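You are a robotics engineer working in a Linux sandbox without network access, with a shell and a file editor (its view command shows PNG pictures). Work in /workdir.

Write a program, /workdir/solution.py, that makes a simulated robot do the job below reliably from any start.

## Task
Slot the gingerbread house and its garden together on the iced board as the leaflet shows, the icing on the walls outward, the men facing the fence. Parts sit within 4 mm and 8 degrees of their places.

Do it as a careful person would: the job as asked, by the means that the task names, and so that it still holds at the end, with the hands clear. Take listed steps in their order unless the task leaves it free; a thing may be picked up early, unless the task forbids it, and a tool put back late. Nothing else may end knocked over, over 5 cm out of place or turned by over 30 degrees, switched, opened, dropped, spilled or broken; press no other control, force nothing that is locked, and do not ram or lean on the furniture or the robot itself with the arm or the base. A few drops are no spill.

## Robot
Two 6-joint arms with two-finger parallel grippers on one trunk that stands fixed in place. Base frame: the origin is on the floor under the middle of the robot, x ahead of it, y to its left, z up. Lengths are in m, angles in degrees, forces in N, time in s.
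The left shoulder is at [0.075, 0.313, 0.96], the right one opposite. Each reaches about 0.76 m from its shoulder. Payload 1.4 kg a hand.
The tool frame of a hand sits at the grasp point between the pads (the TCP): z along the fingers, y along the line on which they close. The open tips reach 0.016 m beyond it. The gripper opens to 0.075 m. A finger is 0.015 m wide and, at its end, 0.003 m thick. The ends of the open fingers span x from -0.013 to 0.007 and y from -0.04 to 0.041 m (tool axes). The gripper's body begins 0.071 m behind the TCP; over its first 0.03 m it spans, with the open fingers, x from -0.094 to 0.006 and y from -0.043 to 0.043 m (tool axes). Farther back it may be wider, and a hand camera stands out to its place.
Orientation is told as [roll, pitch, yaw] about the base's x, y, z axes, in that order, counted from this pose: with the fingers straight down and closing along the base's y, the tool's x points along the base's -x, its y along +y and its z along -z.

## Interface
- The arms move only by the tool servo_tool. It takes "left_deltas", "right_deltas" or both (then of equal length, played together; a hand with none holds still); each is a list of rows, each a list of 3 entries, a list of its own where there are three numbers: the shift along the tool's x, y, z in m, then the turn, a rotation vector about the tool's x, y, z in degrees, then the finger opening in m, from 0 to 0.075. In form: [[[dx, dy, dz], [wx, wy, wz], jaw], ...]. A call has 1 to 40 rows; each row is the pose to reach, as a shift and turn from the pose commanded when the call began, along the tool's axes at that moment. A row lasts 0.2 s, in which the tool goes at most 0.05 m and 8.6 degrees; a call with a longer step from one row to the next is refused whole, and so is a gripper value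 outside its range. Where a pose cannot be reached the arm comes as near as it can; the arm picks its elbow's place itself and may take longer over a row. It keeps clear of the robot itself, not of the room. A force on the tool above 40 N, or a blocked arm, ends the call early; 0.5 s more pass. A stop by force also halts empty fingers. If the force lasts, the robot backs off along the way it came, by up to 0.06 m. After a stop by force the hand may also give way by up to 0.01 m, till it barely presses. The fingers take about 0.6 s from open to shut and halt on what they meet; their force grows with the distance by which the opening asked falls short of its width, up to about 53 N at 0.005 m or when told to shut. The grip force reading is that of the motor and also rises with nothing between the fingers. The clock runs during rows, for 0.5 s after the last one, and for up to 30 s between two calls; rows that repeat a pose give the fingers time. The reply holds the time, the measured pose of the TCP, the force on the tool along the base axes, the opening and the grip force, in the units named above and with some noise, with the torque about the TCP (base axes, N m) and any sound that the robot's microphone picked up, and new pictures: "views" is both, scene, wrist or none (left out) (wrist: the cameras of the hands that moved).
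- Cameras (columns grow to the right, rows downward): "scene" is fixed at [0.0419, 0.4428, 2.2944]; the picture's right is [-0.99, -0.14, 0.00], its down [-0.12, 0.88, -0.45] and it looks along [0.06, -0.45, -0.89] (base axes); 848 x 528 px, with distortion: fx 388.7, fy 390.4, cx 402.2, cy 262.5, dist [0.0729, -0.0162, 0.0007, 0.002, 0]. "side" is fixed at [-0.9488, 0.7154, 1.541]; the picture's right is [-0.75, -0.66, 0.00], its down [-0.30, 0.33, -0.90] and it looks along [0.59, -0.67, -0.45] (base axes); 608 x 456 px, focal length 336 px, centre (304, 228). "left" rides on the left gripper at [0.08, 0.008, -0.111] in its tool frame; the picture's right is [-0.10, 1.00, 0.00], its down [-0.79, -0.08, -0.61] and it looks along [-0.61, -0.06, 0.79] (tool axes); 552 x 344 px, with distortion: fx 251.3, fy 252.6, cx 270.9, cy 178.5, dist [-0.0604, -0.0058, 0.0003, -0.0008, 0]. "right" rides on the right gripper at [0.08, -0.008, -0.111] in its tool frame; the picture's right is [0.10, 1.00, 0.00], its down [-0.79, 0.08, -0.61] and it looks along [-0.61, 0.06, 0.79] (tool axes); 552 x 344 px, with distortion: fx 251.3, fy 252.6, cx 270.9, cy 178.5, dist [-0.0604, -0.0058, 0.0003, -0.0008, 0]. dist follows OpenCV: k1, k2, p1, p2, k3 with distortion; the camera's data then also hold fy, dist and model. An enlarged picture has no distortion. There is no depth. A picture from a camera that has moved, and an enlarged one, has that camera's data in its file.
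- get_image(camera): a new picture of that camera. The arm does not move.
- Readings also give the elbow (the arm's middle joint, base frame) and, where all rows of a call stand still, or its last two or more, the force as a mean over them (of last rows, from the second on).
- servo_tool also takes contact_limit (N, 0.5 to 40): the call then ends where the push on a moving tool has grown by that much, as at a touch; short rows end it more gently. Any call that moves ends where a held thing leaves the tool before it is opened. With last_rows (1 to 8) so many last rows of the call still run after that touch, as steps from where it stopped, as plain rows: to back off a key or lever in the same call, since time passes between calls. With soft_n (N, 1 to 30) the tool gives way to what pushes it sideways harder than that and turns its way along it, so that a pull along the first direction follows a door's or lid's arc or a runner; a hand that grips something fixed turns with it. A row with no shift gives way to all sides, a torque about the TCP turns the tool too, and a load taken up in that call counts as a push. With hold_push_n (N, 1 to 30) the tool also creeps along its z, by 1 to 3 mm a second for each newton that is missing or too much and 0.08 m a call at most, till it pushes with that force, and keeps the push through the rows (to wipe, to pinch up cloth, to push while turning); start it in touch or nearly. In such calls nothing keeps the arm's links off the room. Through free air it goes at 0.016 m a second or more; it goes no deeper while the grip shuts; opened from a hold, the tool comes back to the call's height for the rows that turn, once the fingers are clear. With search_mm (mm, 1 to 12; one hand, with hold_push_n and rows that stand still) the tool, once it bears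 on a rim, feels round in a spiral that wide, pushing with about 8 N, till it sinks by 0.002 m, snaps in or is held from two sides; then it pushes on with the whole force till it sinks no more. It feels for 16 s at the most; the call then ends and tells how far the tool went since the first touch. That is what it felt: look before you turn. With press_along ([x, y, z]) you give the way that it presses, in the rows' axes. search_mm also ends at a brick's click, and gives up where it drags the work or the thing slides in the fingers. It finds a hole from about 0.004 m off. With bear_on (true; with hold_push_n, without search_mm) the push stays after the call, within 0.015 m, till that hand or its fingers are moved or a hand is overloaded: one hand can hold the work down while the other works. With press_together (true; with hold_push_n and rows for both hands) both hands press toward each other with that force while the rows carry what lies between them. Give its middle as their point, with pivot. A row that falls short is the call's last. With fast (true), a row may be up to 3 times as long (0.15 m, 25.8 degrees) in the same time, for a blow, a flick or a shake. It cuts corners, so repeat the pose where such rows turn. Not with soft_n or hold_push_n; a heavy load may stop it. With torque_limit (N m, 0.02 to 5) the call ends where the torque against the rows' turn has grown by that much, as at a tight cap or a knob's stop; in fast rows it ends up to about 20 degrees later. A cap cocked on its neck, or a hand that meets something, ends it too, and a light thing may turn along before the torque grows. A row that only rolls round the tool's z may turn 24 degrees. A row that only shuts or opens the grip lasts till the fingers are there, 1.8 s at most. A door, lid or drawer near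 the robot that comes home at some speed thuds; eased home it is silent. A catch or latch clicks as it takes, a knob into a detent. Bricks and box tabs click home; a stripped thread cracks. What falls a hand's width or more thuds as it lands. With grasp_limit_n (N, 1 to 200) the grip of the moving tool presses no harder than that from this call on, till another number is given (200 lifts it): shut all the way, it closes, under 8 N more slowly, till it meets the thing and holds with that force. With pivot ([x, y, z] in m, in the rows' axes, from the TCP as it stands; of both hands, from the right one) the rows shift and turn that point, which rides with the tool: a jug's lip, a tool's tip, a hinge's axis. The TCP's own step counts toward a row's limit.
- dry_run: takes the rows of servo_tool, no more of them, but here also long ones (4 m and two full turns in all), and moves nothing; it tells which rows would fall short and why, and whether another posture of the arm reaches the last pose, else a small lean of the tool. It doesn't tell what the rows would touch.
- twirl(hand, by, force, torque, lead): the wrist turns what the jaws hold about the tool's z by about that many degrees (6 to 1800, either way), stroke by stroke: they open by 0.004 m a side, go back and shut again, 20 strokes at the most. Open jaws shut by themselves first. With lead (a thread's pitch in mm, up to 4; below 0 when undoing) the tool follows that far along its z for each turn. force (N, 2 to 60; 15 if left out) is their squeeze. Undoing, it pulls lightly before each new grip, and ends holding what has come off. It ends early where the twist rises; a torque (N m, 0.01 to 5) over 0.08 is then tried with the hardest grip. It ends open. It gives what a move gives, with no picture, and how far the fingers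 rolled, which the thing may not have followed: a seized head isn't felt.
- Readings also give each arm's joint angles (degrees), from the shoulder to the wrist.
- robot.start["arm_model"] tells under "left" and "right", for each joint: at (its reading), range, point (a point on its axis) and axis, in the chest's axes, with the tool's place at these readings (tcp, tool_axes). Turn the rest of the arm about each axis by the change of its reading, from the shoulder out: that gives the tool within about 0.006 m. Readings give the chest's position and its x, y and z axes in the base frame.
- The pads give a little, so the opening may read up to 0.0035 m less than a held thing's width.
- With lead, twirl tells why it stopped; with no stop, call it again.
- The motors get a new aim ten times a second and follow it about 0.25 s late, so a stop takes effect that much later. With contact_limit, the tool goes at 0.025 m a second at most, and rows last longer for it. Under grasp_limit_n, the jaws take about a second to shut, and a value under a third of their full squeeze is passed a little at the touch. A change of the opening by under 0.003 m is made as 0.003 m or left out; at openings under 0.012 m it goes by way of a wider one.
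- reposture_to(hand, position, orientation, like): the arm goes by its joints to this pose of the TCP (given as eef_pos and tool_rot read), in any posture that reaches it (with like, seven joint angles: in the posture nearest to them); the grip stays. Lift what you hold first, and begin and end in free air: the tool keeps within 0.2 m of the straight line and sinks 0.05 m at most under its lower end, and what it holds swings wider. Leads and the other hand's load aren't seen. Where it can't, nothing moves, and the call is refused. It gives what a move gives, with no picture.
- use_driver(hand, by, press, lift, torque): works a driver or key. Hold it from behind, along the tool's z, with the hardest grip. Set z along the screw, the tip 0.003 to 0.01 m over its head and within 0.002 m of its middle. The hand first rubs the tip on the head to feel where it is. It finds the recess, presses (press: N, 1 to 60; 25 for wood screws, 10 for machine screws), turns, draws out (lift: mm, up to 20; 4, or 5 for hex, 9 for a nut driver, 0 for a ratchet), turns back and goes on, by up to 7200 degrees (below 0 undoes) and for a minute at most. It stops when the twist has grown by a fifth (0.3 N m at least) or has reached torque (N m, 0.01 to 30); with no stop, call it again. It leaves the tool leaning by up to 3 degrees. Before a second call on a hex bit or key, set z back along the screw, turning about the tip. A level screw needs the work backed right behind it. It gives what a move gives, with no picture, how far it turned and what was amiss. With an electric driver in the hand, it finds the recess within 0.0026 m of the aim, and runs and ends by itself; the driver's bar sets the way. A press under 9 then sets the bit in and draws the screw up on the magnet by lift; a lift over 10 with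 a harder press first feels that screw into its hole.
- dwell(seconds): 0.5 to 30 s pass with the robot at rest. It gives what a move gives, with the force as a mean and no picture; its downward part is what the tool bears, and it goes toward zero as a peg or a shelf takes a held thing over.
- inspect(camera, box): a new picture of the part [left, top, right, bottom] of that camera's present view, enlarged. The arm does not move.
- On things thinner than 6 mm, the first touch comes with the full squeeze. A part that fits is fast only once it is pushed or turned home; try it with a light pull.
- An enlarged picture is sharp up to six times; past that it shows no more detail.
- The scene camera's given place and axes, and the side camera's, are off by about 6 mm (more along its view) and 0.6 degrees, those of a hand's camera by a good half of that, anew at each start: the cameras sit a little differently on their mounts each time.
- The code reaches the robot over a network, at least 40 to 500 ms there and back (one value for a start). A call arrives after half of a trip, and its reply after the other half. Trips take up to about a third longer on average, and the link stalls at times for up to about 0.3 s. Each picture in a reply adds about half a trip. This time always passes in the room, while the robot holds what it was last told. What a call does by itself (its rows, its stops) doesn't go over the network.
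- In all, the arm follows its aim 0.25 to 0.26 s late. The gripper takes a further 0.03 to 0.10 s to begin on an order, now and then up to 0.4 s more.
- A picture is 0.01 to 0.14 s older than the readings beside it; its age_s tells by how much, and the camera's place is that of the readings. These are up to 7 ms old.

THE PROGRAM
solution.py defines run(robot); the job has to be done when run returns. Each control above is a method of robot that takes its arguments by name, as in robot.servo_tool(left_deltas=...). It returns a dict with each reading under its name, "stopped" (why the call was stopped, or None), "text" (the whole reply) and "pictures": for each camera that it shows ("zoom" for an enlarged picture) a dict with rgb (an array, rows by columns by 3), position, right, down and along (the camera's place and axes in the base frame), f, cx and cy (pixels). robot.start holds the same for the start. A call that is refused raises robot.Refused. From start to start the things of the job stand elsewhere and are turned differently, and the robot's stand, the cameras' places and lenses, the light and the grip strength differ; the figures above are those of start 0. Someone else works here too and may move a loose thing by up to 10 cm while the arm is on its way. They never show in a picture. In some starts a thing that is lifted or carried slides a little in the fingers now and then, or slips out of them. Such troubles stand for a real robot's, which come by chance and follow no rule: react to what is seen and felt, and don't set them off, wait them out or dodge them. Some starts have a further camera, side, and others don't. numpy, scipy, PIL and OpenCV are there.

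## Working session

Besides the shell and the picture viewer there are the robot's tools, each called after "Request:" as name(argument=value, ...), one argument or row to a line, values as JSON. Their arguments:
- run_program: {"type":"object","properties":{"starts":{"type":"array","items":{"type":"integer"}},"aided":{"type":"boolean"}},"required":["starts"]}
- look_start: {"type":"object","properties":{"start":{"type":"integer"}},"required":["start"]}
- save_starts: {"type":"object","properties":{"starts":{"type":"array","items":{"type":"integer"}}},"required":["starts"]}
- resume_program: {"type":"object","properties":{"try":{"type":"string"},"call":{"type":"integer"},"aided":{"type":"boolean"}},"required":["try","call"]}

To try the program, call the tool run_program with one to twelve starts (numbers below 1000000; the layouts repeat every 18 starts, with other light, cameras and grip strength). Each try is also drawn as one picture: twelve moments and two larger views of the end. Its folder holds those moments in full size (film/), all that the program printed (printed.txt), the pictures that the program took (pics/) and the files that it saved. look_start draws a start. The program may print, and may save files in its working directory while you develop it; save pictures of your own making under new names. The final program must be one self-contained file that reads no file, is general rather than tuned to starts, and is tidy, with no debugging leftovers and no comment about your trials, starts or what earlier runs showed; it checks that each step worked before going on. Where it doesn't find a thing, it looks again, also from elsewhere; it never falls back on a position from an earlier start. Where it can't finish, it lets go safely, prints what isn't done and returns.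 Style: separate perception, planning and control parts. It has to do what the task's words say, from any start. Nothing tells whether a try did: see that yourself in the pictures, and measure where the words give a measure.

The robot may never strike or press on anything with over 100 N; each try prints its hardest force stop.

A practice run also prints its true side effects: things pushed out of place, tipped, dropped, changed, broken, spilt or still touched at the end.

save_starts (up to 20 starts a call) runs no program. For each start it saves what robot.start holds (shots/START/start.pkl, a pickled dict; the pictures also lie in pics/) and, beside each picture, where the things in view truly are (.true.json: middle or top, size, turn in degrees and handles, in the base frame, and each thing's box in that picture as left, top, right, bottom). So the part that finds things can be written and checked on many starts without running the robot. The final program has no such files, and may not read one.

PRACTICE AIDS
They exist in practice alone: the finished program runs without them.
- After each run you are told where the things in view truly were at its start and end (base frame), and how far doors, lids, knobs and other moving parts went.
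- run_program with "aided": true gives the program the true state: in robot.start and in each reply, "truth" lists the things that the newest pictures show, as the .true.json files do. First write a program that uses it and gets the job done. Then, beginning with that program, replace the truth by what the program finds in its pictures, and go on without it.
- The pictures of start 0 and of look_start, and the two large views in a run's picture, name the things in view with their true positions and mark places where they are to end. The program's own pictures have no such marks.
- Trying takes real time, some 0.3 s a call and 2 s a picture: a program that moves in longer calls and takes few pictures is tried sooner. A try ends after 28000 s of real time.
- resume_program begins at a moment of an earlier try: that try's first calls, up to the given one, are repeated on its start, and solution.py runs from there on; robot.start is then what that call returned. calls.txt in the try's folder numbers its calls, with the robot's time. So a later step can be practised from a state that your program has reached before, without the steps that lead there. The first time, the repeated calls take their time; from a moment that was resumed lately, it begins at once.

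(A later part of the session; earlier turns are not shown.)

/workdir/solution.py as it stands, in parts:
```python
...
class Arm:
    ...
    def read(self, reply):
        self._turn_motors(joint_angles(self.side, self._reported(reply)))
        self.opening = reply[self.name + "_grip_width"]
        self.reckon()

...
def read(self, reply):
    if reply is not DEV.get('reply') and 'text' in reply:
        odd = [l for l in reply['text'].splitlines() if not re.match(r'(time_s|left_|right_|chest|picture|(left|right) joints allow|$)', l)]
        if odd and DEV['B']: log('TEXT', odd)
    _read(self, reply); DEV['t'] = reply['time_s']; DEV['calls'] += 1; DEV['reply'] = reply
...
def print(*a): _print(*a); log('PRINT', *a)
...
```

```bash
cd /workdir && wc -l src/*.py solution.py && python -c "import ast;ast.parse(open('solution.py').read());print('ok')"
```

```text
   229 src/a_geometry.py
   329 src/b_kit.py
   145 src/b_robot.py
   372 src/c_perception.py
   444 src/d_world.py
   464 src/e_planning.py
   373 src/f_control.py
   533 src/g_job.py
  3027 solution.py
  5916 total
ok
```

Request:
run_program(
  starts=[326,340,316,318,416,430,400,405,407,410],
)

```text
start 326: the program ran to its end; ended at 1414 s after 813 calls; force stops 0; side effects: none; picture: runs/037_start326/film.png
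truly, at the start (base frame, m): iced cake board middle [0.404, 0.038, 0.752], turned -85.0 degrees; door gable middle [0.464, 0.375, 0.807], turned -90.0 degrees; window gable middle [0.444, -0.312, 0.807], turned -80.0 degrees; gingerbread wall middle [0.404, 0.375, 0.781], turned -90.0 degrees; gingerbread wall middle [0.385, -0.323, 0.781], turned -80.0 degrees; gingerbread door middle [0.349, 0.305, 0.774], turned -90.0 degrees; short tree biscuit middle [0.464, 0.26, 0.779], turned -90.0 degrees; tall tree biscuit middle [0.424, -0.199, 0.788], turned -80.0 degrees; gingerbread man middle [0.404, 0.26, 0.784], turned -90.0 degrees; gingerbread man middle [0.365, -0.209, 0.784], turned -80.0 degrees; gingerbread fence middle [0.349, 0.39, 0.768], turned -90.0 degrees; gingerbread fence middle [0.334, -0.347, 0.768], turned -80.0 degrees; short peppermint stick middle [0.349, 0.24, 0.775], turned -90.0 degrees; short peppermint stick middle [0.307, -0.199, 0.775], turned -80.0 degrees; gingerbread roof middle [0.268, 0.428, 0.769], turned 101.0 degrees; gingerbread roof middle [0.223, -0.345, 0.769], turned 11.0 degrees
truly, at the end (base frame, m): iced cake board middle [0.368, 0.002, 0.752], turned -73.0 degrees; door gable middle [0.372, 0.003, 0.814], turned -73.0 degrees; window gable middle [0.44, 0.024, 0.814], turned 107.0 degrees; gingerbread wall middle [0.394, 0.052, 0.8], turned -163.0 degrees; gingerbread wall middle [0.417, -0.025, 0.8], turned 17.0 degrees; gingerbread door middle [0.357, -0.02, 0.781], turned 17.0 degrees; short tree biscuit middle [0.369, 0.115, 0.786], turned -74.0 degrees; tall tree biscuit middle [0.369, 0.115, 0.807], turned 16.0 degrees; gingerbread man middle [0.305, 0.056, 0.791], turned -73.0 degrees; gingerbread man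 middle [0.418, -0.095, 0.791], turned -73.0 degrees; gingerbread fence middle [0.256, 0.061, 0.775], turned -73.0 degrees; gingerbread fence middle [0.307, -0.107, 0.775], turned -74.0 degrees; short peppermint stick middle [0.273, 0.003, 0.782], turned -132.0 degrees; short peppermint stick middle [0.289, -0.05, 0.784], turned -60.0 degrees; gingerbread roof middle [0.394, 0.055, 0.857], turned 107.0 degrees; gingerbread roof middle [0.418, -0.028, 0.857], turned -73.0 degrees
ridge stick: it does not go in
ridge stick: there is no place to take a new grip on it
ridge stick: there is no place to take a new grip on it
ridge stick: there is no place to take a new grip on it
undone []
t 1414 calls 612 real 1991 cpu 146 fitted: 1111111111111111

start 340: the program ran to its end; ended at 1478 s after 881 calls; force stops 0; side effects: none; picture: runs/037_start340/film.png
truly, at the start (base frame, m): iced cake board middle [0.443, 0.089, 0.752], turned -87.0 degrees; door gable middle [0.514, 0.425, 0.807], turned -90.0 degrees; window gable middle [0.513, -0.262, 0.807], turned -89.0 degrees; gingerbread wall middle [0.454, 0.425, 0.781], turned -90.0 degrees; gingerbread wall middle [0.453, -0.263, 0.781], turned -89.0 degrees; gingerbread door middle [0.399, 0.355, 0.774], turned -90.0 degrees; short tree biscuit middle [0.514, 0.31, 0.779], turned -90.0 degrees; tall tree biscuit middle [0.511, -0.147, 0.788], turned -89.0 degrees; gingerbread man middle [0.454, 0.31, 0.784], turned -90.0 degrees; gingerbread man middle [0.451, -0.148, 0.784], turned -89.0 degrees; gingerbread fence middle [0.399, 0.44, 0.768], turned -90.0 degrees; gingerbread fence middle [0.398, -0.279, 0.768], turned -89.0 degrees; short peppermint stick middle [0.399, 0.29, 0.775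], turned -90.0 degrees; short peppermint stick middle [0.396, -0.129, 0.775], turned -89.0 degrees; gingerbread roof middle [0.324, 0.425, 0.769], turned -90.0 degrees; gingerbread roof middle [0.273, -0.244, 0.769], turned 101.0 degrees
truly, at the end (base frame, m): iced cake board middle [0.369, 0.051, 0.752], turned -73.0 degrees; door gable middle [0.373, 0.052, 0.814], turned -72.0 degrees; window gable middle [0.442, 0.074, 0.814], turned 108.0 degrees; gingerbread wall middle [0.395, 0.102, 0.8], turned -162.0 degrees; gingerbread wall middle [0.421, 0.024, 0.8], turned 17.0 degrees; gingerbread door middle [0.36, 0.027, 0.781], turned -162.0 degrees; short tree biscuit middle [0.37, 0.164, 0.786], turned -72.0 degrees; tall tree biscuit middle [0.371, 0.164, 0.807], turned -163.0 degrees; gingerbread man middle [0.306, 0.105, 0.791], turned -73.0 degrees; gingerbread man middle [0.421, -0.046, 0.791], turned -72.0 degrees; gingerbread fence middle [0.258, 0.107, 0.775], turned 107.0 degrees; gingerbread fence middle [0.31, -0.06, 0.775], turned -73.0 degrees; short peppermint stick middle [0.275, 0.051, 0.782], turned -133.0 degrees; short peppermint stick middle [0.292, -0.003, 0.783], turned -59.0 degrees; gingerbread roof middle [0.394, 0.104, 0.857], turned 108.0 degrees; gingerbread roof middle [0.422, 0.023, 0.857], turned -72.0 degrees
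undone []
t 1478 calls 659 real 2019 cpu 138 fitted: 1111111111111111

start 316: the program ran to its end; ended at 1726 s after 1012 calls; force stops 0; side effects: none; picture: runs/037_start316/film.png
truly, at the start (base frame, m): iced cake board middle [0.332, 0.061, 0.752], turned 180.0 degrees; door gable middle [0.464, 0.375, 0.807], turned -90.0 degrees; window gable middle [0.467, -0.3, 0.807], turned -87.0 degrees; gingerbread wall middle [0.404, 0.375, 0.781], turned -90.0 degrees; gingerbread wall middle [0.407, -0.303, 0.781], turned -87.0 degrees; gingerbread door middle [0.349, 0.305, 0.774], turned -90.0 degrees; short tree biscuit middle [0.464, 0.26, 0.779], turned -90.0 degrees; tall tree biscuit middle [0.461, -0.185, 0.788], turned -87.0 degrees; gingerbread man middle [0.404, 0.26, 0.784], turned -90.0 degrees; gingerbread man middle [0.401, -0.188, 0.784], turned -87.0 degrees; gingerbread fence middle [0.349, 0.39, 0.768], turned -90.0 degrees; gingerbread fence middle [0.353, -0.321, 0.768], turned -87.0 degrees; short peppermint stick middle [0.349, 0.24, 0.775], turned -90.0 degrees; short peppermint stick middle [0.345, -0.171, 0.775], turned -87.0 degrees; gingerbread roof middle [0.274, 0.375, 0.769], turned -90.0 degrees; gingerbread roof middle [0.225, -0.294, 0.769], turned 88.0 degrees
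truly, at the end (base frame, m): iced cake board middle [0.376, 0.005, 0.752], turned -73.0 degrees; door gable middle [0.38, 0.007, 0.814], turned 107.0 degrees; window gable middle [0.449, 0.027, 0.814], turned 107.0 degrees; gingerbread wall middle [0.403, 0.055, 0.8], turned -163.0 degrees; gingerbread wall middle [0.426, -0.022, 0.8], turned 17.0 degrees; gingerbread door middle [0.365, -0.018, 0.781], turned 17.0 degrees; short tree biscuit middle [0.378, 0.119, 0.786], turned -73.0 degrees; tall tree biscuit middle [0.378, 0.119, 0.807], turned -164.0 degrees; gingerbread man middle [0.313, 0.059, 0.791], turned -73.0 degrees; gingerbread man middle [0.427, -0.093, 0.791], turned -74.0 degrees; gingerbread fence middle [0.264, 0.063, 0.775], turned -73.0 degrees; gingerbread fence middle [0.316, -0.105, 0.775], turned -73.0 degrees; short peppermint stick middle [0.281, 0.006, 0.782], turned -132.0 degrees; short peppermint stick middle [0.298, -0.048, 0.782], turned -58.0 degrees; gingerbread roof middle [0.402, 0.058, 0.857], turned 107.0 degrees; gingerbread roof middle [0.428, -0.024, 0.857], turned -73.0 degrees
door gable: the left arm stopped (stopped in row 5 (left hand): the held thing left the tool; the commanded pose is now the measured one)
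left roof: it is not down in its place
undone []
t 1726 calls 755 real 2316 cpu 159 fitted: 1111111111111111

start 318: the program ran to its end; ended at 2414 s after 1246 calls; force stops 0; side effects: none; picture: runs/037_start318/film.png
truly, at the start (base frame, m): iced cake board middle [0.328, -0.015, 0.752], turned -178.0 degrees; door gable middle [0.464, 0.325, 0.807], turned -90.0 degrees; window gable middle [0.442, -0.391, 0.807], turned -104.0 degrees; gingerbread wall middle [0.404, 0.325, 0.781], turned -90.0 degrees; gingerbread wall middle [0.384, -0.377, 0.781], turned -104.0 degrees; gingerbread door middle [0.349, 0.255, 0.774], turned -90.0 degrees; short tree biscuit middle [0.464, 0.21, 0.779], turned -90.0 degrees; tall tree biscuit middle [0.47, -0.28, 0.788], turned -104.0 degrees; gingerbread man middle [0.404, 0.21, 0.784], turned -90.0 degrees; gingerbread man middle [0.412, -0.265, 0.784], turned -104.0 degrees; gingerbread fence middle [0.349, 0.34, 0.768], turned -90.0 degrees; gingerbread fence middle [0.327, -0.378, 0.768], turned -104.0 degrees; short peppermint stick middle [0.349, 0.19, 0.775], turned -90.0 degrees; short peppermint stick middle [0.363, -0.232, 0.775], turned -104.0 degrees; gingerbread roof middle [0.27, 0.382, 0.769], turned -162.0 degrees; gingerbread roof middle [0.225, -0.408, 0.769], turned 172.0 degrees
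truly, at the end (base frame, m): iced cake board middle [0.375, -0.021, 0.752], turned -69.0 degrees; door gable middle [0.379, -0.019, 0.814], turned -69.0 degrees; window gable middle [0.446, 0.006, 0.814], turned 110.0 degrees; gingerbread wall middle [0.399, 0.031, 0.8], turned -159.0 degrees; gingerbread wall middle [0.426, -0.044, 0.8], turned 20.0 degrees; gingerbread door middle [0.366, -0.045, 0.781], turned -159.0 degrees; short tree biscuit middle [0.37, 0.091, 0.786], turned -69.0 degrees; tall tree biscuit middle [0.369, 0.09, 0.807], turned -159.0 degrees; gingerbread man middle [0.309, 0.029, 0.791], turned -69.0 degrees; gingerbread man middle [0.432, -0.115, 0.791], turned -69.0 degrees; gingerbread fence middle [0.26, 0.029, 0.775], turned -70.0 degrees; gingerbread fence middle [0.322, -0.136, 0.775], turned -69.0 degrees; short peppermint stick middle [0.281, -0.027, 0.784], turned -129.0 degrees; short peppermint stick middle [0.302, -0.081, 0.782], turned -69.0 degrees; gingerbread roof middle [0.397, 0.033, 0.857], turned 111.0 degrees; gingerbread roof middle [0.428, -0.047, 0.857], turned -69.0 degrees
right wall: it does not go in
right wall: it does not go in
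right wall: it does not go all the way in
undone []
t 2414 calls 904 real 3137 cpu 201 fitted: 1111111111111111

start 416: the program ran to its end; ended at 1757 s after 834 calls; force stops 0; side effects: none; picture: runs/037_start416/film.png
truly, at the start (base frame, m): iced cake board middle [0.404, 0.038, 0.752], turned -85.0 degrees; door gable middle [0.464, 0.375, 0.807], turned -90.0 degrees; window gable middle [0.444, -0.312, 0.807], turned -80.0 degrees; gingerbread wall middle [0.404, 0.375, 0.781], turned -90.0 degrees; gingerbread wall middle [0.385, -0.323, 0.781], turned -80.0 degrees; gingerbread door middle [0.349, 0.305, 0.774], turned -90.0 degrees; short tree biscuit middle [0.464, 0.26, 0.779], turned -90.0 degrees; tall tree biscuit middle [0.424, -0.199, 0.788], turned -80.0 degrees; gingerbread man middle [0.404, 0.26, 0.784], turned -90.0 degrees; gingerbread man middle [0.365, -0.209, 0.784], turned -80.0 degrees; gingerbread fence middle [0.349, 0.39, 0.768], turned -90.0 degrees; gingerbread fence middle [0.334, -0.347, 0.768], turned -80.0 degrees; short peppermint stick middle [0.349, 0.24, 0.775], turned -90.0 degrees; short peppermint stick middle [0.307, -0.199, 0.775], turned -80.0 degrees; gingerbread roof middle [0.268, 0.428, 0.769], turned 101.0 degrees; gingerbread roof middle [0.223, -0.345, 0.769], turned 11.0 degrees
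truly, at the end (base frame, m): iced cake board middle [0.369, 0.005, 0.752], turned -75.0 degrees; door gable middle [0.373, 0.006, 0.814], turned -74.0 degrees; window gable middle [0.443, 0.026, 0.814], turned 106.0 degrees; gingerbread wall middle [0.398, 0.055, 0.8], turned -165.0 degrees; gingerbread wall middle [0.419, -0.021, 0.8], turned 15.0 degrees; gingerbread door middle [0.358, -0.017, 0.781], turned 15.0 degrees; short tree biscuit middle [0.374, 0.119, 0.786], turned -75.0 degrees; tall tree biscuit middle [0.374, 0.119, 0.807], turned 15.0 degrees; gingerbread man middle [0.308, 0.06, 0.791], turned -75.0 degrees; gingerbread man middle [0.417, -0.094, 0.791], turned -74.0 degrees; gingerbread fence middle [0.258, 0.065, 0.775], turned -74.0 degrees; gingerbread fence middle [0.306, -0.103, 0.775], turned -75.0 degrees; short peppermint stick middle [0.275, 0.008, 0.783], turned -133.0 degrees; short peppermint stick middle [0.29, -0.046, 0.783], turned -51.0 degrees; gingerbread roof middle [0.396, 0.057, 0.857], turned 106.0 degrees; gingerbread roof middle [0.419, -0.025, 0.857], turned -74.0 degrees
undone []
t 1757 calls 613 real 2423 cpu 188 fitted: 1111111111111111

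start 430: the program ran to its end; ended at 1653 s after 862 calls; force stops 0; side effects: none; picture: runs/037_start430/film.png
truly, at the start (base frame, m): iced cake board middle [0.443, 0.089, 0.752], turned -87.0 degrees; door gable middle [0.514, 0.425, 0.807], turned -90.0 degrees; window gable middle [0.513, -0.262, 0.807], turned -89.0 degrees; gingerbread wall middle [0.454, 0.425, 0.781], turned -90.0 degrees; gingerbread wall middle [0.453, -0.263, 0.781], turned -89.0 degrees; gingerbread door middle [0.399, 0.355, 0.774], turned -90.0 degrees; short tree biscuit middle [0.514, 0.31, 0.779], turned -90.0 degrees; tall tree biscuit middle [0.511, -0.147, 0.788], turned -89.0 degrees; gingerbread man middle [0.454, 0.31, 0.784], turned -90.0 degrees; gingerbread man middle [0.451, -0.148, 0.784], turned -89.0 degrees; gingerbread fence middle [0.399, 0.44, 0.768], turned -90.0 degrees; gingerbread fence middle [0.398, -0.279, 0.768], turned -89.0 degrees; short peppermint stick middle [0.399, 0.29, 0.775], turned -90.0 degrees; short peppermint stick middle [0.396, -0.129, 0.775], turned -89.0 degrees; gingerbread roof middle [0.324, 0.425, 0.769], turned -90.0 degrees; gingerbread roof middle [0.273, -0.244, 0.769], turned 101.0 degrees
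truly, at the end (base frame, m): iced cake board middle [0.369, 0.039, 0.752], turned -72.0 degrees; door gable middle [0.373, 0.041, 0.814], turned -72.0 degrees; window gable middle [0.441, 0.063, 0.814], turned 108.0 degrees; gingerbread wall middle [0.395, 0.091, 0.8], turned -162.0 degrees; gingerbread wall middle [0.42, 0.013, 0.8], turned 18.0 degrees; gingerbread door middle [0.359, 0.017, 0.781], turned 18.0 degrees; short tree biscuit middle [0.368, 0.152, 0.786], turned -72.0 degrees; tall tree biscuit middle [0.369, 0.151, 0.807], turned -163.0 degrees; gingerbread man middle [0.304, 0.091, 0.791], turned -71.0 degrees; gingerbread man middle [0.421, -0.058, 0.791], turned -72.0 degrees; gingerbread fence middle [0.255, 0.095, 0.775], turned -71.0 degrees; gingerbread fence middle [0.31, -0.072, 0.775], turned -72.0 degrees; short peppermint stick middle [0.274, 0.038, 0.782], turned -147.0 degrees; short peppermint stick middle [0.292, -0.015, 0.782], turned -57.0 degrees; gingerbread roof middle [0.395, 0.093, 0.857], turned 108.0 degrees; gingerbread roof middle [0.419, 0.011, 0.857], turned -72.0 degrees
undone []
t 1653 calls 638 real 2146 cpu 126 fitted: 1111111111111111

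start 400: the program ran to its end; ended at 1541 s after 793 calls; force stops 0; side effects: none; picture: runs/037_start400/film.png
truly, at the start (base frame, m): iced cake board middle [0.428, 0.06, 0.752], turned 180.0 degrees; door gable middle [0.514, 0.375, 0.807], turned -90.0 degrees; window gable middle [0.475, -0.327, 0.807], turned -92.0 degrees; gingerbread wall middle [0.454, 0.375, 0.781], turned -90.0 degrees; gingerbread wall middle [0.415, -0.324, 0.781], turned -92.0 degrees; gingerbread door middle [0.399, 0.305, 0.774], turned -90.0 degrees; short tree biscuit middle [0.514, 0.26, 0.779], turned -90.0 degrees; tall tree biscuit middle [0.48, -0.212, 0.788], turned -92.0 degrees; gingerbread man middle [0.454, 0.26, 0.784], turned -90.0 degrees; gingerbread man middle [0.42, -0.209, 0.784], turned -92.0 degrees; gingerbread fence middle [0.399, 0.39, 0.768], turned -90.0 degrees; gingerbread fence middle [0.359, -0.337, 0.768], turned -92.0 degrees; short peppermint stick middle [0.399, 0.24, 0.775], turned -90.0 degrees; short peppermint stick middle [0.366, -0.187, 0.775], turned -92.0 degrees; gingerbread roof middle [0.315, 0.446, 0.769], turned 33.0 degrees; gingerbread roof middle [0.27, -0.339, 0.769], turned 34.0 degrees
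truly, at the end (base frame, m): iced cake board middle [0.358, 0.018, 0.752], turned -73.0 degrees; door gable middle [0.362, 0.019, 0.814], turned -73.0 degrees; window gable middle [0.431, 0.041, 0.814], turned 107.0 degrees; gingerbread wall middle [0.383, 0.067, 0.8], turned -162.0 degrees; gingerbread wall middle [0.409, -0.009, 0.8], turned 17.0 degrees; gingerbread door middle [0.348, -0.006, 0.781], turned 17.0 degrees; short tree biscuit middle [0.359, 0.131, 0.786], turned -73.0 degrees; tall tree biscuit middle [0.359, 0.13, 0.807], turned -163.0 degrees; gingerbread man middle [0.294, 0.071, 0.791], turned -72.0 degrees; gingerbread man middle [0.408, -0.08, 0.791], turned -73.0 degrees; gingerbread fence middle [0.245, 0.075, 0.775], turned -73.0 degrees; gingerbread fence middle [0.299, -0.093, 0.775], turned -73.0 degrees; short peppermint stick middle [0.264, 0.018, 0.782], turned -133.0 degrees; short peppermint stick middle [0.28, -0.036, 0.782], turned -58.0 degrees; gingerbread roof middle [0.384, 0.071, 0.857], turned 107.0 degrees; gingerbread roof middle [0.408, -0.011, 0.857], turned -73.0 degrees
ridge stick: the right arm stopped (stopped in row 8 (right hand): the held thing left the tool; the commanded pose is now the measured one)
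left wall: the left arm stopped (stopped in row 7 (left hand): the held thing left the tool; the commanded pose is now the measured one)
undone []
t 1541 calls 598 real 2106 cpu 142 fitted: 1111111111111111

start 405: the program ran to its end; ended at 1294 s after 745 calls; force stops 0; side effects: none; picture: runs/037_start405/film.png
truly, at the start (base frame, m): iced cake board middle [0.396, -0.035, 0.752], turned -172.0 degrees; door gable middle [0.514, 0.325, 0.807], turned -90.0 degrees; window gable middle [0.499, -0.366, 0.807], turned -89.0 degrees; gingerbread wall middle [0.454, 0.325, 0.781], turned -90.0 degrees; gingerbread wall middle [0.439, -0.367, 0.781], turned -89.0 degrees; gingerbread door middle [0.399, 0.255, 0.774], turned -90.0 degrees; short tree biscuit middle [0.514, 0.21, 0.779], turned -90.0 degrees; tall tree biscuit middle [0.496, -0.251, 0.788], turned -89.0 degrees; gingerbread man middle [0.454, 0.21, 0.784], turned -90.0 degrees; gingerbread man middle [0.436, -0.252, 0.784], turned -89.0 degrees; gingerbread fence middle [0.399, 0.34, 0.768], turned -90.0 degrees; gingerbread fence middle [0.384, -0.384, 0.768], turned -89.0 degrees; short peppermint stick middle [0.399, 0.19, 0.775], turned -90.0 degrees; short peppermint stick middle [0.38, -0.234, 0.775], turned -89.0 degrees; gingerbread roof middle [0.324, 0.325, 0.769], turned -90.0 degrees; gingerbread roof middle [0.31, -0.358, 0.769], turned -173.0 degrees
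truly, at the end (base frame, m): iced cake board middle [0.369, -0.028, 0.752], turned -76.0 degrees; door gable middle [0.373, -0.027, 0.814], turned -76.0 degrees; window gable middle [0.442, -0.009, 0.814], turned 104.0 degrees; gingerbread wall middle [0.399, 0.021, 0.8], turned -165.0 degrees; gingerbread wall middle [0.417, -0.058, 0.8], turned 14.0 degrees; gingerbread door middle [0.357, -0.05, 0.781], turned -165.0 degrees; short tree biscuit middle [0.376, 0.085, 0.786], turned -76.0 degrees; tall tree biscuit middle [0.376, 0.084, 0.807], turned 14.0 degrees; gingerbread man middle [0.308, 0.029, 0.791], turned -75.0 degrees; gingerbread man middle [0.415, -0.128, 0.791], turned -75.0 degrees; gingerbread fence middle [0.26, 0.035, 0.775], turned -75.0 degrees; gingerbread fence middle [0.303, -0.135, 0.775], turned -76.0 degrees; short peppermint stick middle [0.274, -0.023, 0.783], turned -134.0 degrees; short peppermint stick middle [0.288, -0.077, 0.782], turned -61.0 degrees; gingerbread roof middle [0.397, 0.024, 0.857], turned 104.0 degrees; gingerbread roof middle [0.419, -0.06, 0.857], turned -76.0 degrees
undone []
t 1294 calls 552 real 1856 cpu 132 fitted: 1111111111111111

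start 407: the program ran to its end; ended at 1903 s after 966 calls; force stops 0; side effects: none; picture: runs/037_start407/film.png
truly, at the start (base frame, m): iced cake board middle [0.463, -0.032, 0.752], turned -179.0 degrees; door gable middle [0.564, 0.325, 0.807], turned -90.0 degrees; window gable middle [0.563, -0.355, 0.807], turned -91.0 degrees; gingerbread wall middle [0.504, 0.325, 0.781], turned -90.0 degrees; gingerbread wall middle [0.503, -0.354, 0.781], turned -91.0 degrees; gingerbread door middle [0.449, 0.255, 0.774], turned -90.0 degrees; short tree biscuit middle [0.564, 0.21, 0.779], turned -90.0 degrees; tall tree biscuit middle [0.564, -0.24, 0.788], turned -91.0 degrees; gingerbread man middle [0.504, 0.21, 0.784], turned -90.0 degrees; gingerbread man middle [0.504, -0.239, 0.784], turned -91.0 degrees; gingerbread fence middle [0.449, 0.34, 0.768], turned -90.0 degrees; gingerbread fence middle [0.448, -0.368, 0.768], turned -91.0 degrees; short peppermint stick middle [0.449, 0.19, 0.775], turned -90.0 degrees; short peppermint stick middle [0.449, -0.218, 0.775], turned -91.0 degrees; gingerbread roof middle [0.374, 0.325, 0.769], turned -90.0 degrees; gingerbread roof middle [0.326, -0.336, 0.769], turned 9.0 degrees
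truly, at the end (base frame, m): iced cake board middle [0.373, -0.018, 0.752], turned -71.0 degrees; door gable middle [0.378, -0.016, 0.815], turned -71.0 degrees; window gable middle [0.446, 0.006, 0.814], turned 108.0 degrees; gingerbread wall middle [0.399, 0.033, 0.8], turned -162.0 degrees; gingerbread wall middle [0.425, -0.043, 0.8], turned 18.0 degrees; gingerbread door middle [0.363, -0.04, 0.781], turned -161.0 degrees; short tree biscuit middle [0.371, 0.095, 0.786], turned -71.0 degrees; tall tree biscuit middle [0.371, 0.094, 0.807], turned 18.0 degrees; gingerbread man middle [0.309, 0.034, 0.791], turned -71.0 degrees; gingerbread man middle [0.426, -0.115, 0.791], turned -72.0 degrees; gingerbread fence middle [0.259, 0.037, 0.775], turned -71.0 degrees; gingerbread fence middle [0.316, -0.129, 0.775], turned -72.0 degrees; short peppermint stick middle [0.279, -0.02, 0.782], turned -130.0 degrees; short peppermint stick middle [0.297, -0.074, 0.782], turned -57.0 degrees; gingerbread roof middle [0.398, 0.036, 0.857], turned 108.0 degrees; gingerbread roof middle [0.435, -0.081, 0.808], turned -72.0 degrees
undone []
t 1903 calls 689 real 2458 cpu 219 fitted: 1111111111111111

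start 410: the program ran to its end; ended at 1251 s after 755 calls; force stops 0; side effects: none; picture: runs/037_start410/film.png
truly, at the start (base frame, m): iced cake board middle [0.376, -0.021, 0.752], turned -82.0 degrees; door gable middle [0.464, 0.325, 0.807], turned -90.0 degrees; window gable middle [0.464, -0.365, 0.807], turned -90.0 degrees; gingerbread wall middle [0.404, 0.325, 0.781], turned -90.0 degrees; gingerbread wall middle [0.404, -0.365, 0.781], turned -90.0 degrees; gingerbread door middle [0.349, 0.255, 0.774], turned -90.0 degrees; short tree biscuit middle [0.464, 0.21, 0.779], turned -90.0 degrees; tall tree biscuit middle [0.464, -0.25, 0.788], turned -90.0 degrees; gingerbread man middle [0.404, 0.21, 0.784], turned -90.0 degrees; gingerbread man middle [0.404, -0.25, 0.784], turned -90.0 degrees; gingerbread fence middle [0.349, 0.34, 0.768], turned -90.0 degrees; gingerbread fence middle [0.349, -0.38, 0.768], turned -90.0 degrees; short peppermint stick middle [0.349, 0.19, 0.775], turned -90.0 degrees; short peppermint stick middle [0.349, -0.23, 0.775], turned -90.0 degrees; gingerbread roof middle [0.274, 0.325, 0.769], turned -90.0 degrees; gingerbread roof middle [0.245, -0.411, 0.769], turned 136.0 degrees
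truly, at the end (base frame, m): iced cake board middle [0.369, -0.025, 0.752], turned -75.0 degrees; door gable middle [0.372, -0.023, 0.814], turned -75.0 degrees; window gable middle [0.441, -0.005, 0.815], turned 105.0 degrees; gingerbread wall middle [0.397, 0.024, 0.8], turned -165.0 degrees; gingerbread wall middle [0.418, -0.054, 0.8], turned 15.0 degrees; gingerbread door middle [0.357, -0.047, 0.781], turned -165.0 degrees; short tree biscuit middle [0.375, 0.089, 0.786], turned -76.0 degrees; tall tree biscuit middle [0.376, 0.09, 0.807], turned 14.0 degrees; gingerbread man middle [0.308, 0.031, 0.791], turned -74.0 degrees; gingerbread man middle [0.415, -0.125, 0.791], turned -75.0 degrees; gingerbread fence middle [0.259, 0.038, 0.775], turned -75.0 degrees; gingerbread fence middle [0.302, -0.133, 0.775], turned -75.0 degrees; short peppermint stick middle [0.274, -0.02, 0.784], turned -120.0 degrees; short peppermint stick middle [0.288, -0.075, 0.782], turned -60.0 degrees; gingerbread roof middle [0.395, 0.027, 0.857], turned 105.0 degrees; gingerbread roof middle [0.417, -0.056, 0.857], turned -75.0 degrees
undone []
t 1251 calls 561 real 1845 cpu 120 fitted: 1111111111111111
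```

```bash
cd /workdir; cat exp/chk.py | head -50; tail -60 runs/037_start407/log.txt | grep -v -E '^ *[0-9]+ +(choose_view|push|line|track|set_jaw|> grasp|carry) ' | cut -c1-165
```

```text
"stdin lines: name: bx by yaw | x y pairs (mm) in truth order; prints errors in the board frame after refining the board's pose"
import sys,numpy as np
N='dg wg lw rw door st tt lm rm lf rf lp rp lr rr'.split()
G=np.array([(0,4),(0,76),(-40,40),(40,40),(19,-17),(-108,35),(-108,35),(-70,-45),(108,20),(-88,-90),(88,-90),(-28,-90),(28,-90),(-42.6,40),(42.6,40)],float)
for l in sys.stdin:
    if ':' not in l: continue
    n,v=l.split(':'); v=np.array(v.replace('|',' ').split(),float); b=v[:2]; P=v[3:].reshape(-1,2)
    def err(a): c,s=np.cos(a),np.sin(a); return (P-b)@np.array([[c,-s],[s,c]])-G
    a=min(np.radians(v[2]+np.linspace(-.5,.5,21)),key=lambda a:np.minimum((err(a)**2).sum(1),4).sum()); E=err(a); d=np.hypot(*E.T)
    print(n,'max %.1f'%d.max(),' '.join('%s(%.1f,%.1f)'%(k,*e) for k,e,x in zip(N,E,d) if x>1.9))
 1754  > advance right roof
 1765    find right board False 0.69,0.68,0.70,0.70,0.19,0.23,0.68,0.27,0.68 0.372 -0.018 -71.5 [-0.2 -0.   0.4  0.4  0.4  1.1] #167 (2.2s)
 1765   examine right right roof 0.50 [0.2 -1.8 -2.1 -0.3 -0.6 0.0] sits #168 
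 1773    find right board False 0.56,0.59,0.62,0.65,0.17,0.19,0.27,0.26,0.65 0.372 -0.018 -71.5 [-0.2 -0.   0.5  0.4  0.4  1.1] #169 (2.2s)
 1773   examine right right roof 0.45 [0.2 -1.6 -2.0 0.9 0.2 -0.2] sits #170 
 1780    find right board False 0.57,0.56,0.60,0.60,0.14,0.44,0.57,0.25,0.17 0.372 -0.018 -71.5 [-0.2 -0.   0.5  0.4  0.5  1.1] #171 (2.2s)
 1780   examine right right roof 0.42 [-0.2 -1.0 -0.8 0.9 0.7 -0.3] sits #172 (0.6s)
 1780  advance right roof checked (12.7s)
 1780  > advance short tree
 1796   examine left short tree 0.80 [-0.6 0.9 0.2 -0.6 0.0 -1.5] sits #173 
 1796  advance short tree checked (1.1s)
 1796  > advance left man
 1799   examine left left man 0.70 [0.0 1.3 0.2 -1.1 -0.1 0.2] sits #174 
 1799  advance left man checked (1.1s)
 1799  > advance right man
 1810    find right board False 0.79,0.80,0.79,0.49,0.33,0.46,0.51,0.31,0.28 0.372 -0.018 -71.5 [-0.2 -0.   0.5  0.4  0.5  1.1] #175 (2.2s)
 1810   examine right right man 0.71 [1.0 0.0 0.9 0.3 0.3 0.6] sits #176 
 1810  advance right man checked (4.0s)
 1810  > advance left fence
 1824   examine left left fence 0.93 [-0.7 -0.4 -0.2 0.2 -0.1 0.2] sits #177 
 1824  advance left fence checked (1.1s)
 1824  > advance left post
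 1830   examine left left post 0.93 [-0.4 -0.2 0.1 0.5 -1.1 0.0] sits #178 
 1830  advance left post checked (1.5s)
 1830  > slide left rack
 1830    from 0.506 0.337 -88.9 to [564.3 337.4]
 1830   choose_handle left rack left [  5.  -87.5   7. ] lean 0 n 5 
 1850   shut  46.6 
 1863  slide left rack 0.562 0.336 -89.1 (0.7s)
 1863  > slide right rack
 1863    from 0.516 -0.373 -91.9 to [ 556.7 -373.3]
 1863   choose_handle right rack right [ -5.  -87.5   7. ] lean 0 n 4 
 1885   shut  46.6 
 1898  slide right rack 0.551 -0.372 -90.7 
 1903  PRINT undone []
 1903  PRINT t 1903 calls 689 real 2458 cpu 219 fitted: 1111111111111111
```

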